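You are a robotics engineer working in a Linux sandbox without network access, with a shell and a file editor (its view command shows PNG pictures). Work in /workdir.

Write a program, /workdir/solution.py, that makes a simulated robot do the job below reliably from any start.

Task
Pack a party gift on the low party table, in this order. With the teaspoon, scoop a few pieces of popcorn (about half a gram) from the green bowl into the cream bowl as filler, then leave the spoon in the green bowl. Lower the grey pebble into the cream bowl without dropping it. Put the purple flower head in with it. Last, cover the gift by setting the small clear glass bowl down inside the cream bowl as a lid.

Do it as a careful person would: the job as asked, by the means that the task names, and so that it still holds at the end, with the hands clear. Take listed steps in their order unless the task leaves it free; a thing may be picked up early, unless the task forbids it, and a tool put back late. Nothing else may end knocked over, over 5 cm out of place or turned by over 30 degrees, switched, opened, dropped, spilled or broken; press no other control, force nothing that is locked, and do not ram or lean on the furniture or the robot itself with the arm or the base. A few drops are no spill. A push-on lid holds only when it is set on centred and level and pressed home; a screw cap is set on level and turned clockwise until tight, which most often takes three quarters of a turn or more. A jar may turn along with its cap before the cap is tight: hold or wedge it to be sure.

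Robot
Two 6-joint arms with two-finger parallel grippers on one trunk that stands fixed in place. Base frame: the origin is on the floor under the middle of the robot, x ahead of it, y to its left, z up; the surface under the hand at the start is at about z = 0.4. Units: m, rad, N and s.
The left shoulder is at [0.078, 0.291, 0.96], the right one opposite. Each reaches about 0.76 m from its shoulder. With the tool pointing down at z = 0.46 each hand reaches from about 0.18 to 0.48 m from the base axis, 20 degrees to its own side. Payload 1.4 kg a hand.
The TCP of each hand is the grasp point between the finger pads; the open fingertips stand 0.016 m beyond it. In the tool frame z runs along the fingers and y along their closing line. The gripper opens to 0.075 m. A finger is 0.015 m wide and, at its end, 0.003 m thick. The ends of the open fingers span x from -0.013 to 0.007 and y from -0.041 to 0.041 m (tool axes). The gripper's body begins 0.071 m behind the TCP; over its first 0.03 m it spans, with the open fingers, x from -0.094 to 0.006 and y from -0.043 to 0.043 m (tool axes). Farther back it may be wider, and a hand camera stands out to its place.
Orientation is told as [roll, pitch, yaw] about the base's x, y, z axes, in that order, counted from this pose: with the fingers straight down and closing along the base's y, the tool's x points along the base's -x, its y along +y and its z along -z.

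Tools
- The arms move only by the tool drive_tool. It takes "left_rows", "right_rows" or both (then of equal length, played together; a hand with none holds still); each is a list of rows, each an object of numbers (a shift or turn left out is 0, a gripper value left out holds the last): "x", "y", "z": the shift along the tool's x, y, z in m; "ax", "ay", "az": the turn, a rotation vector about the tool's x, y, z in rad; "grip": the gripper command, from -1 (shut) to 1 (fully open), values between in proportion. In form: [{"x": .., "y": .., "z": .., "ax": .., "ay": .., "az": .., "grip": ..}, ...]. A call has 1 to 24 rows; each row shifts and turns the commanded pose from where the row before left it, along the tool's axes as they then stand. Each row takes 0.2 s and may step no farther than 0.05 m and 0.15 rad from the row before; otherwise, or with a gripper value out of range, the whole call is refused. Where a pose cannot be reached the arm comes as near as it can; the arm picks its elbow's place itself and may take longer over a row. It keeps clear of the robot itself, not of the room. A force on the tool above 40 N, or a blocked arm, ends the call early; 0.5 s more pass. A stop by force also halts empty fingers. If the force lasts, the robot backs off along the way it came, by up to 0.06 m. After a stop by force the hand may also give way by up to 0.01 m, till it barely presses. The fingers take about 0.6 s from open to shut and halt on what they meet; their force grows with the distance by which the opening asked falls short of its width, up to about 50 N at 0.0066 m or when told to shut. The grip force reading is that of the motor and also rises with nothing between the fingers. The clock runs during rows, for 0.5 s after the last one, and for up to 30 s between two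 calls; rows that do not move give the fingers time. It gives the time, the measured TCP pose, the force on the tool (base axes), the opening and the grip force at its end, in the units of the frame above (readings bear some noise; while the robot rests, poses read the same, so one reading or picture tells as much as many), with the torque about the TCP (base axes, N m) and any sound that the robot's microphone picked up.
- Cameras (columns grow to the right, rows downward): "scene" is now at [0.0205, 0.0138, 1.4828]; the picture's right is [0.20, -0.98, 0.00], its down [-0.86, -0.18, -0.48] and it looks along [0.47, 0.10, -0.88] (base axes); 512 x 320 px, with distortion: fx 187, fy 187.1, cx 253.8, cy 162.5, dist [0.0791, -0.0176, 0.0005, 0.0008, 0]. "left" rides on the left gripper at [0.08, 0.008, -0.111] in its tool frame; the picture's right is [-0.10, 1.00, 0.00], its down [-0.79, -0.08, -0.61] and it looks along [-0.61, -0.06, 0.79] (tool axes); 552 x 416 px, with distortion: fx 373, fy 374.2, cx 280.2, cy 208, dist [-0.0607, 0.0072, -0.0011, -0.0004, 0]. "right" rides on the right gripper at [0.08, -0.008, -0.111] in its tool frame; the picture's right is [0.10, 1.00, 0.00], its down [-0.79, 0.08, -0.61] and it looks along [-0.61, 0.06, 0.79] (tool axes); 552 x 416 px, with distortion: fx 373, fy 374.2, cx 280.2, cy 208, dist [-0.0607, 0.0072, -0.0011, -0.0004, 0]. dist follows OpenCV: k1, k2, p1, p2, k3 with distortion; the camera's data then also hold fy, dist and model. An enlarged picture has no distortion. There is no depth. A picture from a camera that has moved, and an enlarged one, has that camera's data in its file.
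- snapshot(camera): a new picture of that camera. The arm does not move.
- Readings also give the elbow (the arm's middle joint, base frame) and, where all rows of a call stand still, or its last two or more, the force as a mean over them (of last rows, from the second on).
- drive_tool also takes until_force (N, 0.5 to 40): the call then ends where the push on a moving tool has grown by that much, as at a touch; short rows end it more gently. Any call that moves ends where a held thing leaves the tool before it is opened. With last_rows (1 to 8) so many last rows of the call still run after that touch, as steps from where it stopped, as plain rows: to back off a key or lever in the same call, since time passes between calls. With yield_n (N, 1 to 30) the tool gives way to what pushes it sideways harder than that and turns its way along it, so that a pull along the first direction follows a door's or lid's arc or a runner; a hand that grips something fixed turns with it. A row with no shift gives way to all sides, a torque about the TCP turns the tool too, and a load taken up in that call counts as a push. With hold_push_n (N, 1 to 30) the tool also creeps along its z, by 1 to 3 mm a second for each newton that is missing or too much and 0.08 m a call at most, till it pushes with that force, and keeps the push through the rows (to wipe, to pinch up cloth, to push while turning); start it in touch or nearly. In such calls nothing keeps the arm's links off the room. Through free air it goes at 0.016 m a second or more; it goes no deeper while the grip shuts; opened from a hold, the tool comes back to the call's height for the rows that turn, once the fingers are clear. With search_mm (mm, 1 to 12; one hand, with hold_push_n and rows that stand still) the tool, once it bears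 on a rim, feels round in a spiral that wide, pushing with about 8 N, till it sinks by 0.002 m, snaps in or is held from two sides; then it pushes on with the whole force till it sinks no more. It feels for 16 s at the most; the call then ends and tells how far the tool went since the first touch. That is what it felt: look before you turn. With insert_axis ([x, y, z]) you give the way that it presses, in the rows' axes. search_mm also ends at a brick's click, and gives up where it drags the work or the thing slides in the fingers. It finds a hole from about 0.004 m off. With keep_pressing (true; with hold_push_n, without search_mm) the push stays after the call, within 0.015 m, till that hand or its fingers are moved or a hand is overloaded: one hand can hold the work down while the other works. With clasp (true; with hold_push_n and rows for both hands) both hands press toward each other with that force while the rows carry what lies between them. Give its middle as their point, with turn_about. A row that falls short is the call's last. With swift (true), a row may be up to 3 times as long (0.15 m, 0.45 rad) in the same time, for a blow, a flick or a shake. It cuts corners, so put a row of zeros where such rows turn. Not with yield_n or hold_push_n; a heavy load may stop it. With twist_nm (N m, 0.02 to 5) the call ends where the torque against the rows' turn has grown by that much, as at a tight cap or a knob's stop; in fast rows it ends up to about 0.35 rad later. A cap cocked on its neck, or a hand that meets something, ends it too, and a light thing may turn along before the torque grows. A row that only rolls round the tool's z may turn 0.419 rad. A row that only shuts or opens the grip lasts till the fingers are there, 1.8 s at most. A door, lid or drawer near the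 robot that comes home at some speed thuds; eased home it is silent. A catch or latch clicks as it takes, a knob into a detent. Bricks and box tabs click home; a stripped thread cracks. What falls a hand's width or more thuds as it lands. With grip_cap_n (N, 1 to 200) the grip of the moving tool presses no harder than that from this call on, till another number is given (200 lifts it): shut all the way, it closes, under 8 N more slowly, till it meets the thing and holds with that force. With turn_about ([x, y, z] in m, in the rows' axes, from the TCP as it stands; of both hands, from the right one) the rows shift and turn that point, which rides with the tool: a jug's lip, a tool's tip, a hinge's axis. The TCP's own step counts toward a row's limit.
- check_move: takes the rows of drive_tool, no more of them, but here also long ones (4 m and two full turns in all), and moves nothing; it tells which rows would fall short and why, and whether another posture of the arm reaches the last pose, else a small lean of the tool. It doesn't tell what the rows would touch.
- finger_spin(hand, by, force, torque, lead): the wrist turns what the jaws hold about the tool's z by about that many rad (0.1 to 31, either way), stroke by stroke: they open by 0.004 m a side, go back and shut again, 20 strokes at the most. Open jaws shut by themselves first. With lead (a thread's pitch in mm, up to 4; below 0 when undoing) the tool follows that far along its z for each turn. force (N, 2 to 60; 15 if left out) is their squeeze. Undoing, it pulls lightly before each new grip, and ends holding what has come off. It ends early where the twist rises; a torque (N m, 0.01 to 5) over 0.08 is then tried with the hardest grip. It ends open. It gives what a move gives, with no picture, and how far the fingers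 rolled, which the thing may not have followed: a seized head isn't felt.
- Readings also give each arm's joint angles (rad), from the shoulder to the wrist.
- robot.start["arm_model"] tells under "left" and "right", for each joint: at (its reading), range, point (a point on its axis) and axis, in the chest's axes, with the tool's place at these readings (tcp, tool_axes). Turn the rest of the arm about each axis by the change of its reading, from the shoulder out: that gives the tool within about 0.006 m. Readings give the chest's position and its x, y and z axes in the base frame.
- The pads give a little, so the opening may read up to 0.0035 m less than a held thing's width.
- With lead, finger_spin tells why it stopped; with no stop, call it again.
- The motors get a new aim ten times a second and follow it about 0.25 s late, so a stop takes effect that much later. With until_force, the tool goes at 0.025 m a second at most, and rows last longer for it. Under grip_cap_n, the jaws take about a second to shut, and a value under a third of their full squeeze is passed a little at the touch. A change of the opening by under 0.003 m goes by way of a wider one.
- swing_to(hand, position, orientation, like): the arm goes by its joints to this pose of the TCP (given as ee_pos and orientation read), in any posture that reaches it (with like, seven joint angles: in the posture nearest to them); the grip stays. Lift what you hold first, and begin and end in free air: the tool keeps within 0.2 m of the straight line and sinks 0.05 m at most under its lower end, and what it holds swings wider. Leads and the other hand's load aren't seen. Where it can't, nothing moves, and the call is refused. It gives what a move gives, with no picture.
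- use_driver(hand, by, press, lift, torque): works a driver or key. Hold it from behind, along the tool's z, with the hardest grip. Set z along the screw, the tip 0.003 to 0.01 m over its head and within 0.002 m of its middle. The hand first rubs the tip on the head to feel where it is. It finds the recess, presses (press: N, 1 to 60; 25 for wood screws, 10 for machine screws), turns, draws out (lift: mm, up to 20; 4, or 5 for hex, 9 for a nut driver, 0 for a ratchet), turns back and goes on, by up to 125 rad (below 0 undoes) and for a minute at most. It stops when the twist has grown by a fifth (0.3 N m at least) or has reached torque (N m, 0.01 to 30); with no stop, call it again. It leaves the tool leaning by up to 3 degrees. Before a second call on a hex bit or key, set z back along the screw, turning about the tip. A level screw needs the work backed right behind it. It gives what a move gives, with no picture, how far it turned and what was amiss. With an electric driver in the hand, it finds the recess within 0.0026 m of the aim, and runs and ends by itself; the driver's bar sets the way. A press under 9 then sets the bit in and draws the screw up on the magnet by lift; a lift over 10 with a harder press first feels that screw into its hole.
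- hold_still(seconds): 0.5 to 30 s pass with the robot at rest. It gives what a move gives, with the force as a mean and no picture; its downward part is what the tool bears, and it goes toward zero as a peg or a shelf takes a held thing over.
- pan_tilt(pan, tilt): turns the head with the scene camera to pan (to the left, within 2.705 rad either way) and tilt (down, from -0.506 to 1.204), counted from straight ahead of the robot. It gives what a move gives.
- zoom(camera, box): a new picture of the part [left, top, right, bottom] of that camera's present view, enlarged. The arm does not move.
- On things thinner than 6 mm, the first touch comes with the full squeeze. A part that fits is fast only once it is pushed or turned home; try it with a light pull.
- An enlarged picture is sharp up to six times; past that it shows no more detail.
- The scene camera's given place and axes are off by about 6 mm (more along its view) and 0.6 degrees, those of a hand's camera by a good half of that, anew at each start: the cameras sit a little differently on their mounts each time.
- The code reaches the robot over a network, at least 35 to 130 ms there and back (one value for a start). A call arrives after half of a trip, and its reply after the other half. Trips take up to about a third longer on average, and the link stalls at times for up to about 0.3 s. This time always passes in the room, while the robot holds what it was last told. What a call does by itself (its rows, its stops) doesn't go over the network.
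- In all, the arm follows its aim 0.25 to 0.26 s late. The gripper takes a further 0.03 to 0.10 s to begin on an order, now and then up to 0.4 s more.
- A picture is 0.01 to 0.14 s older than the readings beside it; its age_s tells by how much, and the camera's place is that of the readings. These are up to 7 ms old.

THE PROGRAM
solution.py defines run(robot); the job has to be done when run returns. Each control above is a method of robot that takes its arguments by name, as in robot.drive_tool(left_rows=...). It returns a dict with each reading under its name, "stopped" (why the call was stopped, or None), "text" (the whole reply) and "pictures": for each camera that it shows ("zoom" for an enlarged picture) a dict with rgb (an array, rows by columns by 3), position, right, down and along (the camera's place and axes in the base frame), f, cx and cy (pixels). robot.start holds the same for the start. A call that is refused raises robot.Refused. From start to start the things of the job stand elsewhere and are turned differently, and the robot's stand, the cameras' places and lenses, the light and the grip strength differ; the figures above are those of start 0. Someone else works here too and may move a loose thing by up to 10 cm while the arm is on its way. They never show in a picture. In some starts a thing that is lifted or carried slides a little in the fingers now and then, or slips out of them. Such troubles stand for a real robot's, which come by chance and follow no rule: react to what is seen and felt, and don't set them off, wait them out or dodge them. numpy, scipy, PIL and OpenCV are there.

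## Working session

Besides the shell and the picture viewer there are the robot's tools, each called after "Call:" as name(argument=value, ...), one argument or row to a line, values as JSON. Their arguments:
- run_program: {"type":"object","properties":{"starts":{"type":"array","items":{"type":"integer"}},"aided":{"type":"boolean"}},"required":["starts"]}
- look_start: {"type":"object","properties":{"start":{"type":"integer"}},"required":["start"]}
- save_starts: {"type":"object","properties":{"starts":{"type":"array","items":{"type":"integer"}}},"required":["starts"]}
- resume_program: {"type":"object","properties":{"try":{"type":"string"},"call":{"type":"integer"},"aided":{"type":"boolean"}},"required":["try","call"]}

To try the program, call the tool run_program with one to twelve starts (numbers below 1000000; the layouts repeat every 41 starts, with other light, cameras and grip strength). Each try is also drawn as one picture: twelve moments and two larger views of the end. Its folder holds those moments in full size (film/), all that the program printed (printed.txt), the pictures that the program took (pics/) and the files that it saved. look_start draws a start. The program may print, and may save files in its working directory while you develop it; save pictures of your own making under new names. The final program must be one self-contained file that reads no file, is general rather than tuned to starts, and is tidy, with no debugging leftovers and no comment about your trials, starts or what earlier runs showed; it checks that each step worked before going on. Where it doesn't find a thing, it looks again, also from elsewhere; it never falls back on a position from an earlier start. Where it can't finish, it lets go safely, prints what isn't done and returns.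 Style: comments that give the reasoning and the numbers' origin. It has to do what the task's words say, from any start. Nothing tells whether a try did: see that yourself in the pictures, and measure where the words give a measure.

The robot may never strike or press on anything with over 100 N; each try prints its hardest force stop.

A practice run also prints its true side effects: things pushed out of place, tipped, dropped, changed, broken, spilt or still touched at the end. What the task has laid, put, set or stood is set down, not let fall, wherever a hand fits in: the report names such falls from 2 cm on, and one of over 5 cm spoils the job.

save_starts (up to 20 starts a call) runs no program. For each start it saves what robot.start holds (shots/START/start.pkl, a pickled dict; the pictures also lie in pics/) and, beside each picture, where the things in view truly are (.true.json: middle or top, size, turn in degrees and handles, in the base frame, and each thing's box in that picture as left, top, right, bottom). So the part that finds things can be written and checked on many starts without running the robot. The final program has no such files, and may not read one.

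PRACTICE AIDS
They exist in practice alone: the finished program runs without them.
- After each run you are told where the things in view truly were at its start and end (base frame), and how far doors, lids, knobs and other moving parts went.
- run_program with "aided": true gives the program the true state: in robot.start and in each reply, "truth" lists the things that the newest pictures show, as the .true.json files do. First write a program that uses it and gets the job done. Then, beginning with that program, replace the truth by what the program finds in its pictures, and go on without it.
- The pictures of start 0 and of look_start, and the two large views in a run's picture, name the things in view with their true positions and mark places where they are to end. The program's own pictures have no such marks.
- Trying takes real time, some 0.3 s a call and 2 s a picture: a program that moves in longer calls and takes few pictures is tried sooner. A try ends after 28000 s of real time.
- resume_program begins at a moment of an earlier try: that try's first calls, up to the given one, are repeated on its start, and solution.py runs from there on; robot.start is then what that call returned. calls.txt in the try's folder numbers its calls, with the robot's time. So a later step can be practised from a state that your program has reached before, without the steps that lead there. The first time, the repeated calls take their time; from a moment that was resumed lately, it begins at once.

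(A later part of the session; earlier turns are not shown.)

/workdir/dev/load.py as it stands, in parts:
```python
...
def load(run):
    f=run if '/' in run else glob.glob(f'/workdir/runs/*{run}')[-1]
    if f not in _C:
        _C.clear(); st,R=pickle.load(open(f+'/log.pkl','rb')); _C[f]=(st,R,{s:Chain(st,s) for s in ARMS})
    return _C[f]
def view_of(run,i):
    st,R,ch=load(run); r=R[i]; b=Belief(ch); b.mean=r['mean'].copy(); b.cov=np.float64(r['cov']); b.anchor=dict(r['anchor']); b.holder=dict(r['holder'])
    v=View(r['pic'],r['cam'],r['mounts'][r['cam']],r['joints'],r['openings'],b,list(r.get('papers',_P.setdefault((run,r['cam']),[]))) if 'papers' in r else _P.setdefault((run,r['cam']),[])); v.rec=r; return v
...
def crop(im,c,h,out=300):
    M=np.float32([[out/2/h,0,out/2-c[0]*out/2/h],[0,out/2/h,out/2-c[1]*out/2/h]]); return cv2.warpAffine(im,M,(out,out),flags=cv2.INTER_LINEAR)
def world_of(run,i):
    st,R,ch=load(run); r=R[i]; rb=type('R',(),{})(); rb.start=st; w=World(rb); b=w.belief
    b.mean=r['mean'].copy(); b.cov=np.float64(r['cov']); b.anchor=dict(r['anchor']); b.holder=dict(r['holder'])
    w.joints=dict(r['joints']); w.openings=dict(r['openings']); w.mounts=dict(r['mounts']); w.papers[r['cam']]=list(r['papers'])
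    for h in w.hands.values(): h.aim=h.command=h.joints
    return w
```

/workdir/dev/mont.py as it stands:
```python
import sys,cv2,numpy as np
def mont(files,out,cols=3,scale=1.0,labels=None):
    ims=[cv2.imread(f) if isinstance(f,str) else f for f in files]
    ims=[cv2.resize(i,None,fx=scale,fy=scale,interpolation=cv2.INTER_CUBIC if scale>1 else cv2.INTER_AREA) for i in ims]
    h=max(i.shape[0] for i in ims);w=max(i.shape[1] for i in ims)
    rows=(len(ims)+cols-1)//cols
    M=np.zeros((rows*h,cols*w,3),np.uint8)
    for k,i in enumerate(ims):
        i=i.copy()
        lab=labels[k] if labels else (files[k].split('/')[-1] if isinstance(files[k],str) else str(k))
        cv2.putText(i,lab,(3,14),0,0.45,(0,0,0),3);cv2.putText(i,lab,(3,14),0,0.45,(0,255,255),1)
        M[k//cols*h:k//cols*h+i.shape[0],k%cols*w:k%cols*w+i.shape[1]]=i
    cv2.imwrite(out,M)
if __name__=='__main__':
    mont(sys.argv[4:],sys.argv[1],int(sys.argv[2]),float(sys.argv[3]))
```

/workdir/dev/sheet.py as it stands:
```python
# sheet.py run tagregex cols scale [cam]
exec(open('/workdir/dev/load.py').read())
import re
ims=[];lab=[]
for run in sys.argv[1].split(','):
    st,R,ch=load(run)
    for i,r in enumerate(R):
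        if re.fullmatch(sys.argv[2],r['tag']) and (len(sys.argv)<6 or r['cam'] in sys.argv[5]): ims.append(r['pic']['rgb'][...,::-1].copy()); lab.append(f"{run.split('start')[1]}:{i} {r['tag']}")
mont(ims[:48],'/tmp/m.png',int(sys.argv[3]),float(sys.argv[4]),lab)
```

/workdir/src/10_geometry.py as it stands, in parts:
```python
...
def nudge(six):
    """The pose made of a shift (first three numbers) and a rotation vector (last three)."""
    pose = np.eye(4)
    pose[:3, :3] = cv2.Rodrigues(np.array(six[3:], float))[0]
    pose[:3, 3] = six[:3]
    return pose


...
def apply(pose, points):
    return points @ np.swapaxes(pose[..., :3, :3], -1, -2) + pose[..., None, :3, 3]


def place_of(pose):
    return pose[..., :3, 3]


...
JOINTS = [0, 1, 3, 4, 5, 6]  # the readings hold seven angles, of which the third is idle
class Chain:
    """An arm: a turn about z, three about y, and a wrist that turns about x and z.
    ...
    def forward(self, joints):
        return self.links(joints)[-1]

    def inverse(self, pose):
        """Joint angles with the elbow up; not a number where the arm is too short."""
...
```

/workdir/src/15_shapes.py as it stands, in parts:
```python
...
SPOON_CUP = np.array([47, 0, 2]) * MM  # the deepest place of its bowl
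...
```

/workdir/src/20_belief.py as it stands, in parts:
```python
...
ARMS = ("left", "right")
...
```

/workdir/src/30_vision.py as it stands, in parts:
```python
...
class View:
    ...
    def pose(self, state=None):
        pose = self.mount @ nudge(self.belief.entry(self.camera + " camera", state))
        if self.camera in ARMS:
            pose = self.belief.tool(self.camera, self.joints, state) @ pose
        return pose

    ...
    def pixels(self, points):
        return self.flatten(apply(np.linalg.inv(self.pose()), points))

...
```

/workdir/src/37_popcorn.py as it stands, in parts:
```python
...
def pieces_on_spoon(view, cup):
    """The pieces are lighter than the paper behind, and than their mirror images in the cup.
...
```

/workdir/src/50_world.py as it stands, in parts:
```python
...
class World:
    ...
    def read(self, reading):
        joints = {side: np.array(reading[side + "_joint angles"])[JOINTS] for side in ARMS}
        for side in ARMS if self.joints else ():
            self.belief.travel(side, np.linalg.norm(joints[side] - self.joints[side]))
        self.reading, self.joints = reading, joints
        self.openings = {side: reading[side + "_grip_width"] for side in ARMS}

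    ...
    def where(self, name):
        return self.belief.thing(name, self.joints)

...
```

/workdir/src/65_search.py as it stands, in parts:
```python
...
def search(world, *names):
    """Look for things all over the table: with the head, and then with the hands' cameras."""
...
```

View /tmp/m.png

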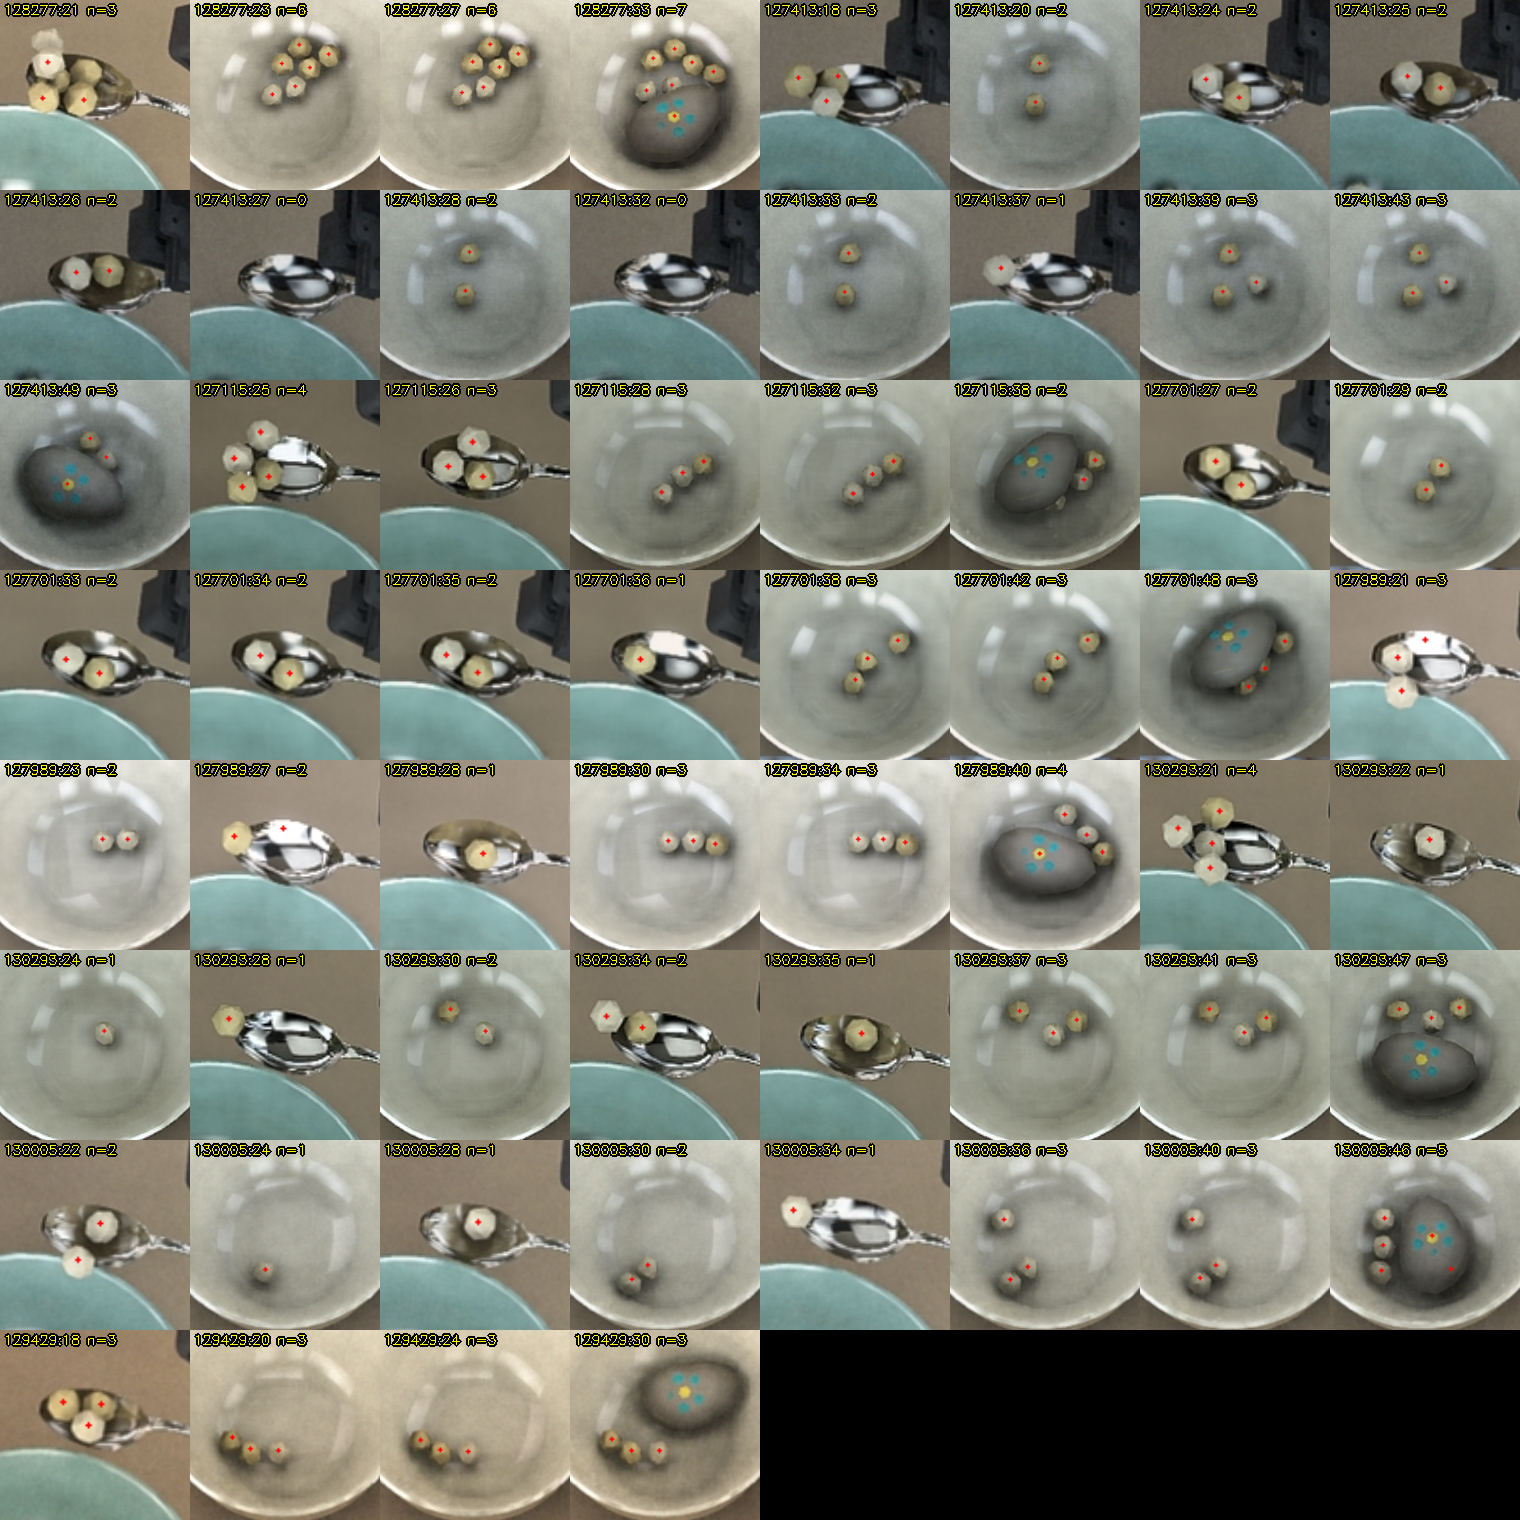

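```bash
cd /workdir; cat dev/load.py; cat > dev/cmd.py <<'E'
# cmd.py run side t0 t1: accumulated command against the readings
exec(open('/workdir/dev/load.py').read())
run,side,t0,t1=sys.argv[1],sys.argv[2],float(sys.argv[3]),float(sys.argv[4])
st,R,ch=load(run); D=pickle.load(open(f'/workdir/runs/{run}/drv.pkl','rb'))
c=ch[side]; q=np.array(st[side+'_joint angles'])[JOINTS]; C=c.forward(q)
np.set_printoptions(precision=1,suppress=True,linewidth=200)
for a,j,r in D:
    rows=a.get(side+'_rows')
    if not rows: continue
    for row in rows: C=C@nudge([row.get(k,0) for k in 'x y z ax ay az'.split()])
    P=c.forward(j[side])
    if t0<=r['time_s']<=t1: print('%.1f'%r['time_s'],len(rows),'cmd-pos',(place_of(C)-place_of(P))*1e3,'dq',np.round((c.inverse(C)-j[side])*1e3),'q',np.round(j[side]*1e3), 'ee-fk',(np.array(r[side+'_ee_pos'])-place_of(P))*1e3)
E
python3 dev/cmd.py 034_start129429 left 135 185
```

```text
import glob,pickle,sys,os,json,time
sys.path.insert(0,'/workdir/dev')
for _f in sorted(glob.glob('/workdir/src/[0-9]*.py')): exec(compile(open(_f).read(),_f,'exec'))
from mont import mont
np.set_printoptions(precision=2,suppress=True,linewidth=190)
def true_poses(truth):
    out={}; B=sorted([t for t in truth if t['name']=='snack bowl'],key=lambda t:t['centre'][1])
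    names={'teaspoon':'spoon','painted pebble':'pebble','fresh flower head':'flower','glass rinse bowl':'glass bowl'}
    for t in truth:
        n=names.get(t['name'])
        if t['name']=='snack bowl' and len(B)==2: n='green bowl' if t is B[0] else 'cream bowl'
        if n: out[n]=shift(t['centre'][0],t['centre'][1],t['foot_top_z'][0])@turn(Z,t['yaw']*DEG)
    return out
def draw(view,sights=(),extra=()):
    im=view.rgb[...,::-1].copy(); im[view.hidden]=im[view.hidden]//2+np.uint8([60,0,0])
    for s in sights:
        for p in s.pixels: cv2.circle(im,(int(p[0]*4+2),int(p[1]*4+2)),4,(0,0,255),-1,shift=2)
    for P in extra:
        for p in P: cv2.circle(im,(int(p[0]*4+2),int(p[1]*4+2)),3,(0,255,0),-1,shift=2)
    return im
_C={};_P={}
def load(run):
    f=run if '/' in run else glob.glob(f'/workdir/runs/*{run}')[-1]
    if f not in _C:
        _C.clear(); st,R=pickle.load(open(f+'/log.pkl','rb')); _C[f]=(st,R,{s:Chain(st,s) for s in ARMS})
    return _C[f]
def view_of(run,i):
    st,R,ch=load(run); r=R[i]; b=Belief(ch); b.mean=r['mean'].copy(); b.cov=np.float64(r['cov']); b.anchor=dict(r['anchor']); b.holder=dict(r['holder'])
    v=View(r['pic'],r['cam'],r['mounts'][r['cam']],r['joints'],r['openings'],b,list(r.get('papers',_P.setdefault((run,r['cam']),[]))) if 'papers' in r else _P.setdefault((run,r['cam']),[])); v.rec=r; return v
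def grey(m,lo,hi): return cv2.cvtColor(np.uint8(255*ramp(np.nan_to_num(m),lo,hi)),cv2.COLOR_GRAY2BGR)
def crop(im,c,h,out=300):
    M=np.float32([[out/2/h,0,out/2-c[0]*out/2/h],[0,out/2/h,out/2-c[1]*out/2/h]]); return cv2.warpAffine(im,M,(out,out),flags=cv2.INTER_LINEAR)
def world_of(run,i):
    st,R,ch=load(run); r=R[i]; rb=type('R',(),{})(); rb.start=st; w=World(rb); b=w.belief
    b.mean=r['mean'].copy(); b.cov=np.float64(r['cov']); b.anchor=dict(r['anchor']); b.holder=dict(r['holder'])
    w.joints=dict(r['joints']); w.openings=dict(r['openings']); w.mounts=dict(r['mounts']); w.papers[r['cam']]=list(r['papers'])
    for h in w.hands.values(): h.aim=h.command=h.joints
    return w
138.1 12 cmd-pos [-4.  -0.5 -6.9] dq [  4.  28. -29.  16.   2.  -5.] q [ 262. 1630.  831.  511. 1546.   19.] ee-fk [-0.7  0.4 -0.5]
140.6 1 cmd-pos [-3.7  0.5 -6.4] dq [  2.  26. -27.  16.   2.  -5.] q [ 264. 1632.  829.  511. 1546.   19.] ee-fk [ 0.   0.8 -0.1]
143.2 10 cmd-pos [-3.6  0.9 -5.1] dq [ 0. 13. -7.  4. -0.  2.] q [ 318. 1653. 1407. -634. 1751.  232.] ee-fk [-0.3  0.4 -0.1]
145.9 4 cmd-pos [-3.3 -0.9 -3.8] dq [ 3. 11. -4. -3. -2.  7.] q [ 321. 1754. 1349. -670. 1740.  244.] ee-fk [-0.4  0.  -0. ]
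146.8 2 cmd-pos [ 3.2 -3.2  4.8] dq [  5. -12.   7.  -5.   5.   7.] q [ 321. 1751. 1347. -674. 1747.  250.] ee-fk [-0.5  0.4 -0.1]
147.8 2 cmd-pos [-3.3 -1.3 -3.2] dq [ 3.  8. -3.  0. -4.  4.] q [ 326. 1756. 1360. -682. 1747.  253.] ee-fk [ 0.5 -0.3  0.5]
149.4 5 cmd-pos [ 7.9 -3.3  6.6] dq [  1. -12.  -7.   2.  -2.  -3.] q [ 321. 1749. 1346. -670. 1744.  250.] ee-fk [ 0. -0.  0.]
151.0 5 cmd-pos [-6.1  3.1 -6.8] dq [-4. 15. -7. 10. -6. -8.] q [ 319. 1833. 1194. -614. 1745.  248.] ee-fk [ 0.3 -0.2  0.2]
151.8 1 cmd-pos [-8.   3.7 -8.1] dq [-4. 16. -5. 10. -6. -8.] q [ 319. 1840. 1180. -611. 1745.  248.] ee-fk [ 0.5 -0.   0.7]
152.6 1 cmd-pos [-9.7  1.6 -9. ] dq [ -1.  17.  -4.  13. -12.  -6.] q [ 316. 1848. 1168. -611. 1751.  246.] ee-fk [-0.3 -0.1 -0. ]
153.4 1 cmd-pos [-9.4  0.4 -9.2] dq [  1.  19. -10.  16. -12.  -6.] q [ 314. 1855. 1161. -611. 1751.  246.] ee-fk [ 0.6 -0.7  0.5]
154.2 1 cmd-pos [-11.    0.5 -10.6] dq [  1.  21. -11.  21. -15.  -6.] q [ 314. 1862. 1150. -613. 1754.  246.] ee-fk [-0.5 -0.2 -0.3]
156.0 1 cmd-pos [-5.6  0.  -5.5] dq [ 1. 12. -6.  7. -5.  3.] q [ 314. 1871. 1145. -599. 1744.  237.] ee-fk [ 0.  -0.1 -0.1]
157.2 3 cmd-pos [13.  -4.4 11.2] dq [ -1. -21.  -4.  -4.  -6.  -3.] q [ 312. 1838. 1210. -607. 1744.  232.] ee-fk [ 0.5 -0.2  0.8]
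158.7 5 cmd-pos [10.4 -4.   9.5] dq [ -1. -17.  -3.  -9.  -6.  -3.] q [ 311. 1627. 1461. -648. 1744.  232.] ee-fk [-0.2 -0.1 -0.1]
161.8 12 cmd-pos [-1.7 -1.9 -2. ] dq [ 4.  7. -7.  1. -6. -8.] q [ 532. 1571. 1288. -377. 1243. -433.] ee-fk [-0.3 -0.1  0.1]
164.7 4 cmd-pos [-1.9  1.6 -4.9] dq [ -4.  15. -14.   8. -10.  -6.] q [ 508. 1578. 1248. -278. 1138. -620.] ee-fk [ 0.2 -0.2  0.2]
166.9 8 cmd-pos [-1.3 -0.2 -3.3] dq [ -0.  18. -28.  15.  -6.  -3.] q [ 487. 1902.  815. -152. 1122. -637.] ee-fk [ 0.   0.4 -0.1]
168.1 3 cmd-pos [ 2.3 -3.8  2.3] dq [  4.  -0.  -4. -11.   0.   4.] q [ 490. 1895.  785. -124. 1127. -632.] ee-fk [-0.3 -0.2 -0.2]
169.9 6 cmd-pos [-2.5  0.6 -2.8] dq [ -0.   6.   5. -12.  -5.  -2.] q [ 487. 1920.  803. -155. 1122. -635.] ee-fk [ 0.2 -0.3  0.1]
172.1 8 cmd-pos [10.2 -7.7 12.2] dq [  4. -23.   2. -12.   1.   6.] q [ 490. 1904.  813. -145. 1126. -634.] ee-fk [-0.2 -0.2  0. ]
173.5 4 cmd-pos [-3.  -0.2 -4.9] dq [ -0.  24. -28.   7.  -9.   4.] q [ 487. 1977.  675. -113. 1127. -632.] ee-fk [-0.5  0.2 -0.6]
174.2 1 cmd-pos [-15.8   7.6 -19.5] dq [ -2.  47. -17.   1. -11.   2.] q [ 489. 1969.  639.  -98. 1129. -630.] ee-fk [0.2 0.4 0.2]
175.2 1 cmd-pos [-18.3   8.2 -21.9] dq [  0.  49. -12.  -1.  -8.   2.] q [ 487. 1967.  634.  -96. 1126. -630.] ee-fk [-0.   0.1 -0.3]
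178.2 12 cmd-pos [ 7. -2.  9.] dq [ -4. -19.  10. -13.  -5.  -3.] q [ 468. 1695. 1072. -253. 1110. -651.] ee-fk [0.7 0.3 0.2]
180.6 8 cmd-pos [-4.8  0.8 -5.5] dq [  4.  15. -11.  10.   3.   5.] q [ 572. 1641.  845.  307. 1552.   -2.] ee-fk [ 0.4 -0.1  0.5]
181.6 1 cmd-pos [-4.8  2.  -6. ] dq [ 2. 14. -6.  6.  2.  3.] q [ 574. 1642.  840.  311. 1553.    0.] ee-fk [-0.1  0.   0. ]
```

```bash
cd /workdir; cat > /tmp/a.py <<'E'
exec(open('/workdir/dev/load.py').read())
st,R,ch=load('034_start129429')
for s in ARMS: print(ch[s].low,ch[s].high, ch[s].base, ch[s].shoulder, ch[s].elbow, ch[s].wrist)
# all calls in which the accumulated command is far from the readings
for run in sorted(glob.glob('/workdir/runs/03[034]_*')):
    st=pickle.load(open(run+'/log.pkl','rb'))[0]; ch={s:Chain(st,s) for s in ARMS}; D=pickle.load(open(run+'/drv.pkl','rb'))
    for side in ARMS:
        c=ch[side]; q=np.array(st[side+'_joint angles'])[JOINTS]; C=c.forward(q); out=[]; top=(0,)
        for a,j,r in D:
            rows=a.get(side+'_rows')
            if not rows: continue
            for row in rows: C=C@nudge([row.get(k,0) for k in 'x y z ax ay az'.split()])
            P=c.forward(j[side]); e=np.linalg.norm(place_of(C)-place_of(P))
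            if j[side][1]>top[0]: top=(j[side][1],j[side][0],j[side][2],e*1e3)
            if e>0.021: out.append('%.0fs %.0fmm q%s F%.0f'%(r['time_s'],e*1e3,np.int32(j[side][:3]*1e3),np.linalg.norm(r[side+'_ft_force'])))
        print(run[-15:],side[0],'top',np.array(top),len(out),out[:2])
E
python3 /tmp/a.py; tail -5 runs/034_start129429/calls.txt | cut -c1-300
```

```text
[-2.58 -1.54  0.03 -1.54  0.03 -2.06] [3.02 2.06 3.05 1.54 3.11 2.06] [0.06 0.3  0.92] [0.08 0.3  0.96] [0.34 0.3  0.96] [0.4  0.3  0.71]
[-2.58 -1.54  0.03 -1.54  0.03 -2.06] [3.02 2.06 3.05 1.54 3.11 2.06] [ 0.06 -0.3   0.92] [ 0.08 -0.3   0.96] [ 0.34 -0.3   0.96] [ 0.4  -0.3   0.71]
030_start123003 l top [ 1.99  0.03  0.72 10.18] 1 ['441s 23mm q[  30 1983  700] F7']
030_start123003 r top [ 2.02 -0.1   0.66  8.88] 0 []
030_start205004 l top [ 2.01  0.3   0.73 11.11] 1 ['313s 25mm q[ 258 1778  834] F7']
030_start205004 r top [ 2.01 -0.06  0.62  9.32] 1 ['72s 24mm q[ -59 2005  595] F3']
030_start287005 l top [ 1.99  0.    0.78 12.06] 0 []
030_start287005 r top [ 1.94 -0.1   0.86 10.44] 0 []
030_start369006 l top [ 2.04  0.23  0.77 10.01] 2 ['356s 23mm q[ 792 1536 1836] F4', '357s 25mm q[ 801 1534 1833] F4']
030_start369006 r top [1.9  0.35 0.88 3.28] 0 []
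/030_start41000 l top [1.94 0.68 0.93 8.46] 0 []
/030_start41000 r top [ 2.   -0.11  0.78 10.07] 0 []
/030_start41001 l top [1.99 0.14 0.78 8.91] 0 []
/030_start41001 r top [ 1.82 -0.14  1.2  11.06] 0 []
030_start451007 l top [1.9  0.69 0.88 9.04] 0 []
030_start451007 r top [ 2.02 -0.09  0.64  6.82] 0 []
030_start533008 l top [ 2.    0.01  0.89 12.22] 4 ['364s 24mm q[ 120 1770  784] F5', '365s 24mm q[ 124 1770  775] F3']
030_start533008 r top [ 1.97 -0.2   0.8  15.04] 0 []
030_start615009 l top [2.01 0.14 0.74 7.73] 2 ['354s 24mm q[ 258 1773  810] F9', '375s 22mm q[ 440 1658 1799] F5']
030_start615009 r top [ 1.99 -0.25  0.99 13.96] 0 []
030_start697012 l top [ 1.99  0.2   0.78 11.72] 2 ['368s 22mm q[ 367 1681 1491] F4', '368s 24mm q[ 365 1679 1491] F5']
030_start697012 r top [ 1.97 -0.02  0.75  8.77] 0 []
030_start779013 l top [ 1.99 -0.01  0.77 11.49] 0 []
030_start779013 r top [1.99 0.13 0.74 9.48] 0 []
/030_start82002 l top [ 1.98  0.73  0.69 10.81] 0 []
/030_start82002 r top [1.84 0.44 1.25 6.62] 0 []
/033_start82055 l top [2.03 0.6  0.79 3.11] 6 ['310s 21mm q[ 297 1759  803] F9', '356s 25mm q[ 295 1756  817] F3']
/033_start82055 r top [ 2.   -0.18  0.7   6.93] 0 []
/033_start82097 l top [2.02 0.48 0.67 6.68] 0 []
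/033_start82097 r top [2.04 0.02 0.59 7.39] 0 []
/033_start82139 l top [2.05 0.69 0.65 3.1 ] 0 []
/033_start82139 r top [ 2.02 -0.04  0.68 15.35] 0 []
/033_start82181 l top [ 2.03  0.56  0.64 11.95] 3 ['315s 23mm q[ 794 1573 1559] F8', '316s 25mm q[ 789 1571 1562] F5']
/033_start82181 r top [1.91 0.28 0.93 4.51] 0 []
/033_start82223 l top [ 2.   -0.1   0.78  9.85] 1 ['310s 21mm q[ 201 1658 1808] F6']
/033_start82223 r top [ 2.02 -0.04  0.72 12.62] 0 []
/033_start82265 l top [1.88 0.78 0.97 8.91] 0 []
/033_start82265 r top [ 1.94 -0.31  0.74 27.08] 47 ['45s 29mm q[-312 1503 1351] F6', '49s 31mm q[-312 1503 1346] F4']
/033_start82307 l top [2.04 0.62 0.65 0.75] 3 ['429s 23mm q[ 468 1665 1653] F5', '430s 23mm q[ 469 1663 1646] F4']
/033_start82307 r top [ 1.99 -0.25  0.69 11.4 ] 0 []
/033_start82349 l top [  2.02  -0.02   0.66 414.33] 81 ['302s 53mm q[ 763 1571 1178] F2', '303s 61mm q[ 764 1573 1176] F4']
/033_start82349 r top [ 1.98  0.53  0.69 11.88] 0 []
/033_start82391 l top [ 2.   -0.04  0.8  19.08] 0 []
/033_start82391 r top [ 1.97  0.39  0.8  15.44] 0 []
/033_start82433 l top [1.92 0.05 0.97 6.95] 0 []
/033_start82433 r top [ 2.01 -0.26  0.65 11.34] 0 []
/033_start82475 l top [ 1.97  0.16  0.83 11.01] 2 ['381s 26mm q[  56 1784  829] F7', '382s 25mm q[  56 1775  820] F6']
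/033_start82475 r top [1.97 0.13 0.73 8.34] 0 []
/033_start82517 l top [2.03 0.85 0.6  9.94] 1 ['362s 22mm q[ 819 1555 1689] F4']
/033_start82517 r top [1.94 0.33 0.78 2.21] 0 []
034_start127115 l top [ 1.97 -0.14  0.83 10.41] 2 ['409s 24mm q[ 593 1573 1585] F8', '411s 24mm q[ 593 1566 1578] F4']
034_start127115 r top [ 2.04 -0.26  0.7   8.62] 0 []
034_start127413 l top [1.89 0.52 0.89 6.57] 0 []
034_start127413 r top [1.96 0.51 1.07 5.04] 0 []
034_start127701 l top [ 2.03  0.09  0.63 11.61] 2 ['440s 26mm q[ 370 1662 1735] F3', '441s 22mm q[ 372 1655 1721] F4']
034_start127701 r top [ 2.   -0.14  0.94 12.96] 0 []
034_start127989 l top [ 1.99  0.02  0.77 11.75] 0 []
034_start127989 r top [ 1.89 -0.05  1.04  9.79] 0 []
034_start128277 l top [ 1.97  0.16  0.81 12.08] 0 []
034_start128277 r top [1.96 0.12 0.8  8.47] 0 []
034_start128565 l top [1.97 0.55 0.54 2.81] 5 ['378s 23mm q[ 295 1677 1545] F6', '379s 23mm q[ 291 1672 1536] F4']
034_start128565 r top [2.   0.07 0.93 9.26] 0 []
034_start128853 l top [2.01 0.54 0.65 8.44] 2 ['326s 22mm q[ 700 1543 1737] F5', '326s 22mm q[ 705 1538 1745] F8']
034_start128853 r top [1.81 0.42 1.14 1.8 ] 0 []
034_start129141 l top [2.01 0.04 0.86 9.52] 3 ['402s 24mm q[ 115 1787  833] F5', '404s 26mm q[ 113 1791  813] F4']
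034_start129141 r top [1.82 0.44 0.76 5.81] 0 []
034_start129429 l top [1.98 0.49 0.68 5.74] 4 ['174s 26mm q[ 489 1969  639] F13', '175s 30mm q[ 487 1967  634] F16']
034_start129429 r top [1.89 0.36 0.67 7.86] 0 []
034_start129717 l top [2.02 0.59 0.56 5.7 ] 2 ['297s 22mm q[ 272 1641 1780] F4', '390s 22mm q[ 728 1538 1726] F8']
034_start129717 r top [2.   0.05 0.75 9.81] 0 []
034_start130005 l top [2.05 0.64 0.56 2.89] 1 ['359s 21mm q[ -17 1763  794] F10']
034_start130005 r top [1.94 0.9  1.24 3.55] 0 []
034_start130293 l top [ 1.85 -0.07  1.15 12.38] 0 []
034_start130293 r top [ 2.04  0.14  0.62 11.01] 0 []
198 281.3 s drive_tool
199 282.3 s hold_still
200 282.4 s snapshot
201 286.5 s drive_tool
202 286.6 s zoom
```

```bash
cd /workdir; cat > dev/tips.py <<'E'
# tips.py NNN,NNN : the spoon before and after each tip_back, as pictures
exec(open('/workdir/dev/load.py').read())
import re
ims=[];lab=[]
for f in sum([sorted(glob.glob(f'/workdir/runs/{n}_*')) for n in sys.argv[1].split(',')],[]):
    run=f.split('/')[-1]; st,R,ch=load(run); k=0; seq=[]
    for line in open(f+'/log.txt'):
        if '>> go_through_green' in line: k=0
        if '>> tip_back' in line: k+=1
        m=re.search(r'PIC (\d+) scene .*popcorn_on_spoon',line)
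        if m: seq.append((int(m[1]),k))
    for j,(i,k) in enumerate(seq):
        if sys.argv[2]=='pairs' and not (k==1 or (k==0 and j+1<len(seq) and seq[j+1][1]==1)): continue
        if sys.argv[2]=='first' and not (k==0 and (j+1==len(seq) or seq[j+1][1]==0)): continue
        w=world_of(run,i); v=view_of(run,i); v.belief=w.belief
        c=apply(w.where('spoon'),SPOON_CUP[None])[0]; P=pieces_on_spoon(v,c)
        im=v.rgb[...,::-1].copy(); s=v.focal/np.linalg.norm(c-place_of(v.pose()))
        for p in v.pixels(P) if len(P) else []: cv2.circle(im,(int(p[0]),int(p[1])),1,(0,0,255),-1)
        ims.append(crop(im,v.pixels(c[None])[0],.036*s,150)); lab.append(f"{run.split('start')[1]}:{i} t{k} n{len(P)}")
mont(ims[:80],'/tmp/m.png',10,1.0,lab)
E
python3 dev/tips.py 033,034 pairs; cp /tmp/m.png /tmp/m1.png; python3 dev/tips.py 033,034 first
```

```text
(no output)
```

View /tmp/m1.png

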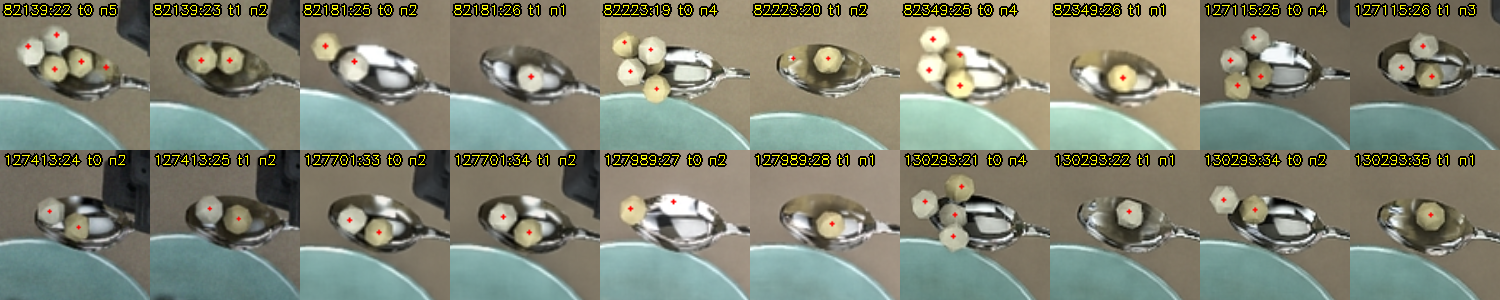

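View /tmp/m.png

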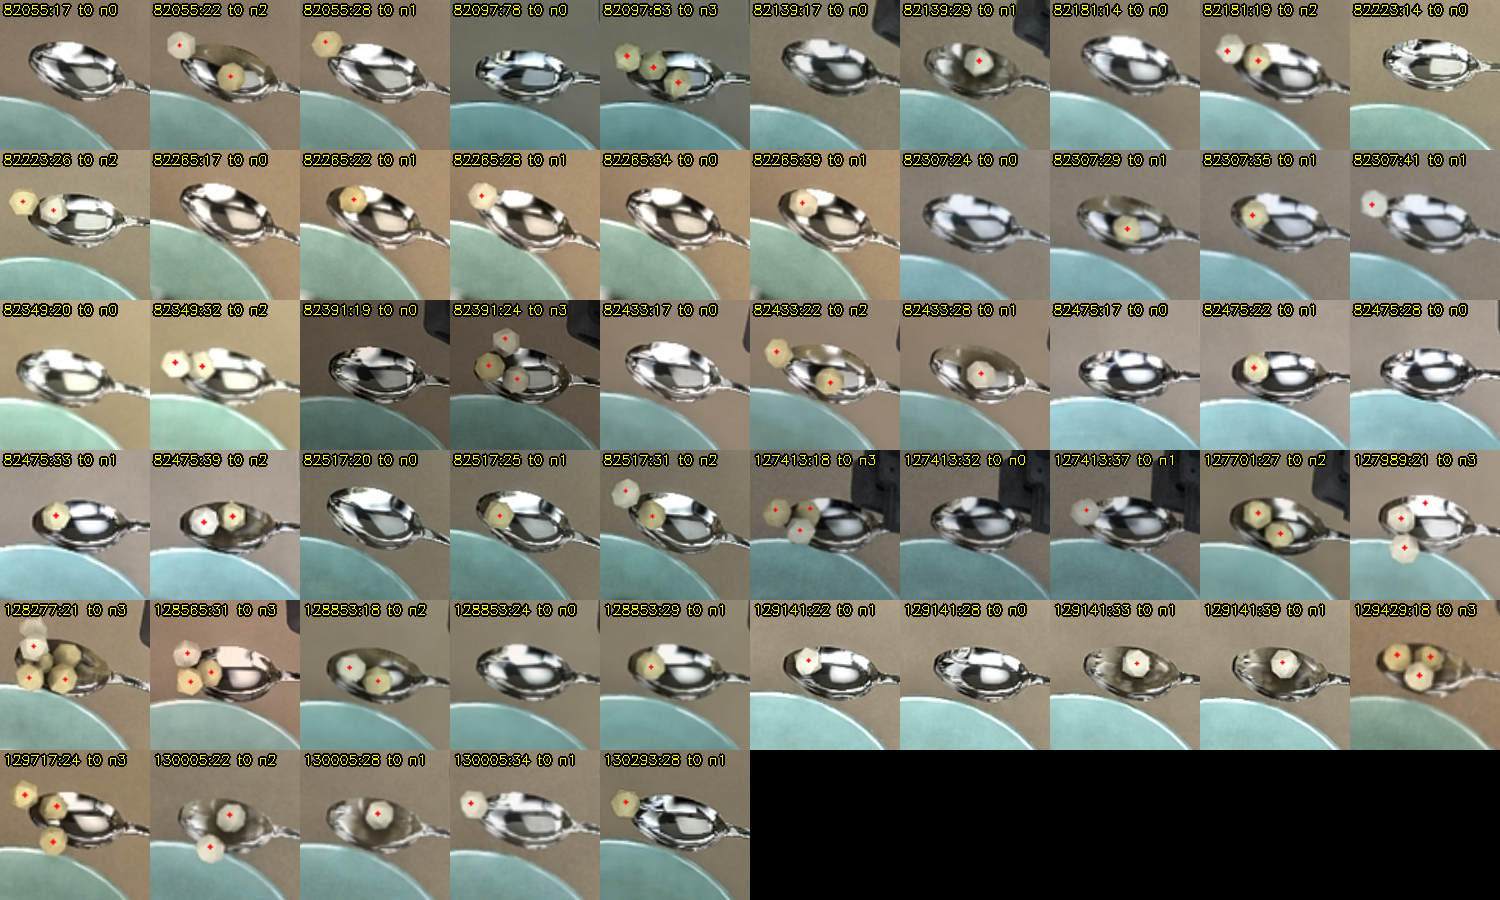

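```bash
cd /workdir; ls runs/034_start129429/film | tr '\n' ' '; python3 dev/sheet.py 034_start129429 'take_pebble/has_stayed|over_cream/has_stayed|is_in_cream/inspect' 3 0.9; grep -h "TOUCH.*load" -B3 runs/03[034]_*/log.txt >/dev/null; for d in runs/03[034]_*; do echo -n "${d#runs/} "; sed -n '/>> lower_pebble/,/>> put_flower/p' $d/log.txt | sed -n '/>> over_cream/,/>> let_go/p' | grep " T n" | tail -1 | cut -c8-130; done
```

```text
00_0s.png 01_12s.png 02_38s.png 03_56s.png 04_73s.png 05_93s.png 06_118s.png 07_141s.png 08_168s.png 09_200s.png 10_251s.png 11_287s.png 030_start123003 l T n1 at [435.3  45.4 418.7] err [ 2.  -3.1  3. ] dq [ 2 -3 -9  9  1  0] F [-4.   4.   6.6] w 39.1
030_start205004 l T n1 at [438.3  20.5 423.9] err [ 2.9 -2.9  2.8] dq [ 0 -5  0 -5 -5  0] F [ 0.9 -1.8 -1.1] w 38.9
030_start287005 l T n1 at [398.8  31.3 422.1] err [ 4.5 -3.3  3.9] dq [ 0 -7 -6  4  4  2] F [ 0.6 -1.5 -0.1] w 38.7
030_start369006 l T n1 at [363.2 -16.4 421.2] err [ 1.6 -2.9  2.8] dq [ 2 -8  6 -6  0  0] F [-3.9  2.7  5.6] w 38.9
030_start41000 l T n1 at [428.8 -25.9 420.8] err [ 4.6 -3.8  4.5] dq [ 0 -7 -1 -8  0  0] F [-2.6  3.1  5. ] w 39.5
030_start41001 l T n1 at [360.4  -4.5 419.6] err [1.  0.  3.7] dq [ -2 -13   8  11   0  -1] F [-4.5  3.2  7.3] w 39.3
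030_start451007 l T n1 at [351.1  34.5 420. ] err [ 1.9 -1.8  3.8] dq [ 0 -9 -2 13  0  0] F [-3.8  2.2  5.1] w 39.1
030_start533008 l T n1 at [455.7  36.8 423.8] err [ 2.5 -3.5  2.8] dq [ 4 -5  0 -5  2 -1] F [ 0.5  1.3 -0.4] w 39.5
030_start615009 l T n1 at [446.3 -18.  422.3] err [ 4.  -3.7  4.3] dq [  0  -8   3 -10   0   0] F [-4.4  2.4  6.7] w 39.4
030_start697012 l T n1 at [371.6  40.9 420.6] err [ 4.5 -3.8  2.9] dq [ 1 -5 -5 -3  4  0] F [-1.3  1.8  5.5] w 39.3
030_start779013 l T n1 at [358.7 100.3 416.4] err [ 3.4 -2.4  4.1] dq [  0 -13   6   0   2   0] F [-2.3  1.2 10.5] w 39.6
030_start82002 l T n1 at [428.8  31.3 419.6] err [ 5.  -4.5  3.6] dq [  0  -1 -14   0   0   0] F [-4.5  4.8  6.2] w 39.0
033_start82055 l T n1 at [468.6 -14.9 420.8] err [ 2.8 -0.7  3.2] dq [-2 -9  7 -5  0  0] F [-5.1  2.8  7. ] w 38.9
033_start82097 l T n1 at [507.1  83.3 419.6] err [ 1.9 -1.1  3.2] dq [  0 -15  20 -11   0   0] F [-6.1  3.2  7.2] w 38.9
033_start82139 l T n1 at [457.4 -36.2 422.2] err [ 3.5 -2.8  2.6] dq [ 0  0 -9 -3  0  1] F [ 4.6 -2.6 -3.4] w 39.5
033_start82181 l T n1 at [437.9 -11.5 421.8] err [ 6.6 -0.7  4.3] dq [ -5 -14  15 -18   3  -1] F [-1.7  1.6  4.1] w 39.7
033_start82223 l T n1 at [398.   75.4 418.1] err [ 3.2 -2.8  3.8] dq [  0 -11   2   3  -2   2] F [-3.1  1.6  6.5] w 38.2
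033_start82265 l T n1 at [348.2 -20.9 418.8] err [ 1.  -2.4  4.5] dq [  2 -14   7   8   0   2] F [-3.2  3.7  6. ] w 39.2
033_start82307 l T n1 at [446.2 -26.3 418.8] err [ 3.1 -1.4  2.8] dq [-2 -5 -3  2 -1  1] F [-0.2 -0.1  2.5] w 39.6
033_start82349 l T n1 at [322.2  37.5 419.7] err [-0.8  0.2  3.6] dq [  1 -12   6  18   0   1] F [-2.6  3.3  7.8] w 39.1
033_start82391 l T n1 at [440.9  20.6 425.5] err [ 1.3 -1.6  2.8] dq [  0 -10  15 -14  -4   0] F [-1.7  1.2  2.8] w 38.5
033_start82433 l T n1 at [332.6 -27.9 419.9] err [ 3.6 -4.5  2.9] dq [ 0 -6 -2 -6  0  0] F [-3.1  2.   5. ] w 39.6
033_start82475 l T n1 at [439.   85.4 418.8] err [-0.9 -0.2  3.1] dq [  2 -15  20  -1   2   0] F [-6.3  3.4  9.8] w 38.8
033_start82517 l T n1 at [388.  -22.2 418.5] err [ 1.7 -1.7  3.5] dq [  0 -17  20  -8   0   0] F [-0.1 -1.1  1.5] w 39.5
034_start127115 l T n1 at [498.5  86.4 424. ] err [ 3.5 -1.8  2.8] dq [ 0 -4 -5  0  0  0] F [-4.6  1.9  4.7] w 39.2
034_start127413 l T n1 at [404.9  91.2 420.6] err [ 3.1 -2.   3.1] dq [ 0 -7 -4  6  0  0] F [-5.   3.5  7.2] w 38.9
034_start127701 l T n1 at [371.   43.6 424.9] err [ 7.1 -5.1  3.7] dq [-2 -6 -9 -5 -1  0] F [-2.7  0.5  4.6] w 38.9
034_start127989 l T n1 at [403.5  87.  419.7] err [ 4.  -2.5  3.5] dq [ 0 -9  0  0  0  0] F [-1.8  1.1  5. ] w 38.9
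034_start128277 l T n1 at [362.8  29.3 419.5] err [ 4.4 -3.9  3.7] dq [ 0 -8 -1 -4  0  0] F [-2.7  0.7  5.6] w 38.9
034_start128565 l T n1 at [506.4  78.5 421.3] err [ 2.8 -1.3  2.8] dq [ 0 -6  0  1  0  0] F [-4.5  2.3  7. ] w 39.8
034_start128853 l T n1 at [427.6  30.9 416.6] err [ 1.7 -1.3  3.3] dq [  0  -5 -10  19   0   0] F [-8.1  5.2 11.9] w 38.7
034_start129141 l T n1 at [431.3  35.2 418.7] err [ 2.1 -2.8  3.2] dq [ 3 -9  6 -3  2  2] F [-2.1  2.1  6.6] w 38.9
034_start129429 l T n1 at [512.8  18.8 450.5] err [12.8 -7.7 14.6] dq [  2 -23 -12   6   2   2] F [-6.7  2.6 10.4] w 38.5
034_start129717 l T n1 at [436.3  17.5 421.9] err [ 3.8 -2.9  3.6] dq [ 0 -9  3 -5  0  2] F [-7.1  3.7  7.6] w 39.1
034_start130005 l T n1 at [459.9  19.5 417.1] err [ 3.1 -3.3  2.3] dq [ 2 -1 -9 -2  0 -3] F [-1.1  1.4  0.8] w 38.9
034_start130293 l T n1 at [367.3  55.6 419.4] err [ 1.1 -0.4  3.2] dq [ -2 -10   2  12  -2   0] F [-2.3  1.4  5.3] w 39.3
```

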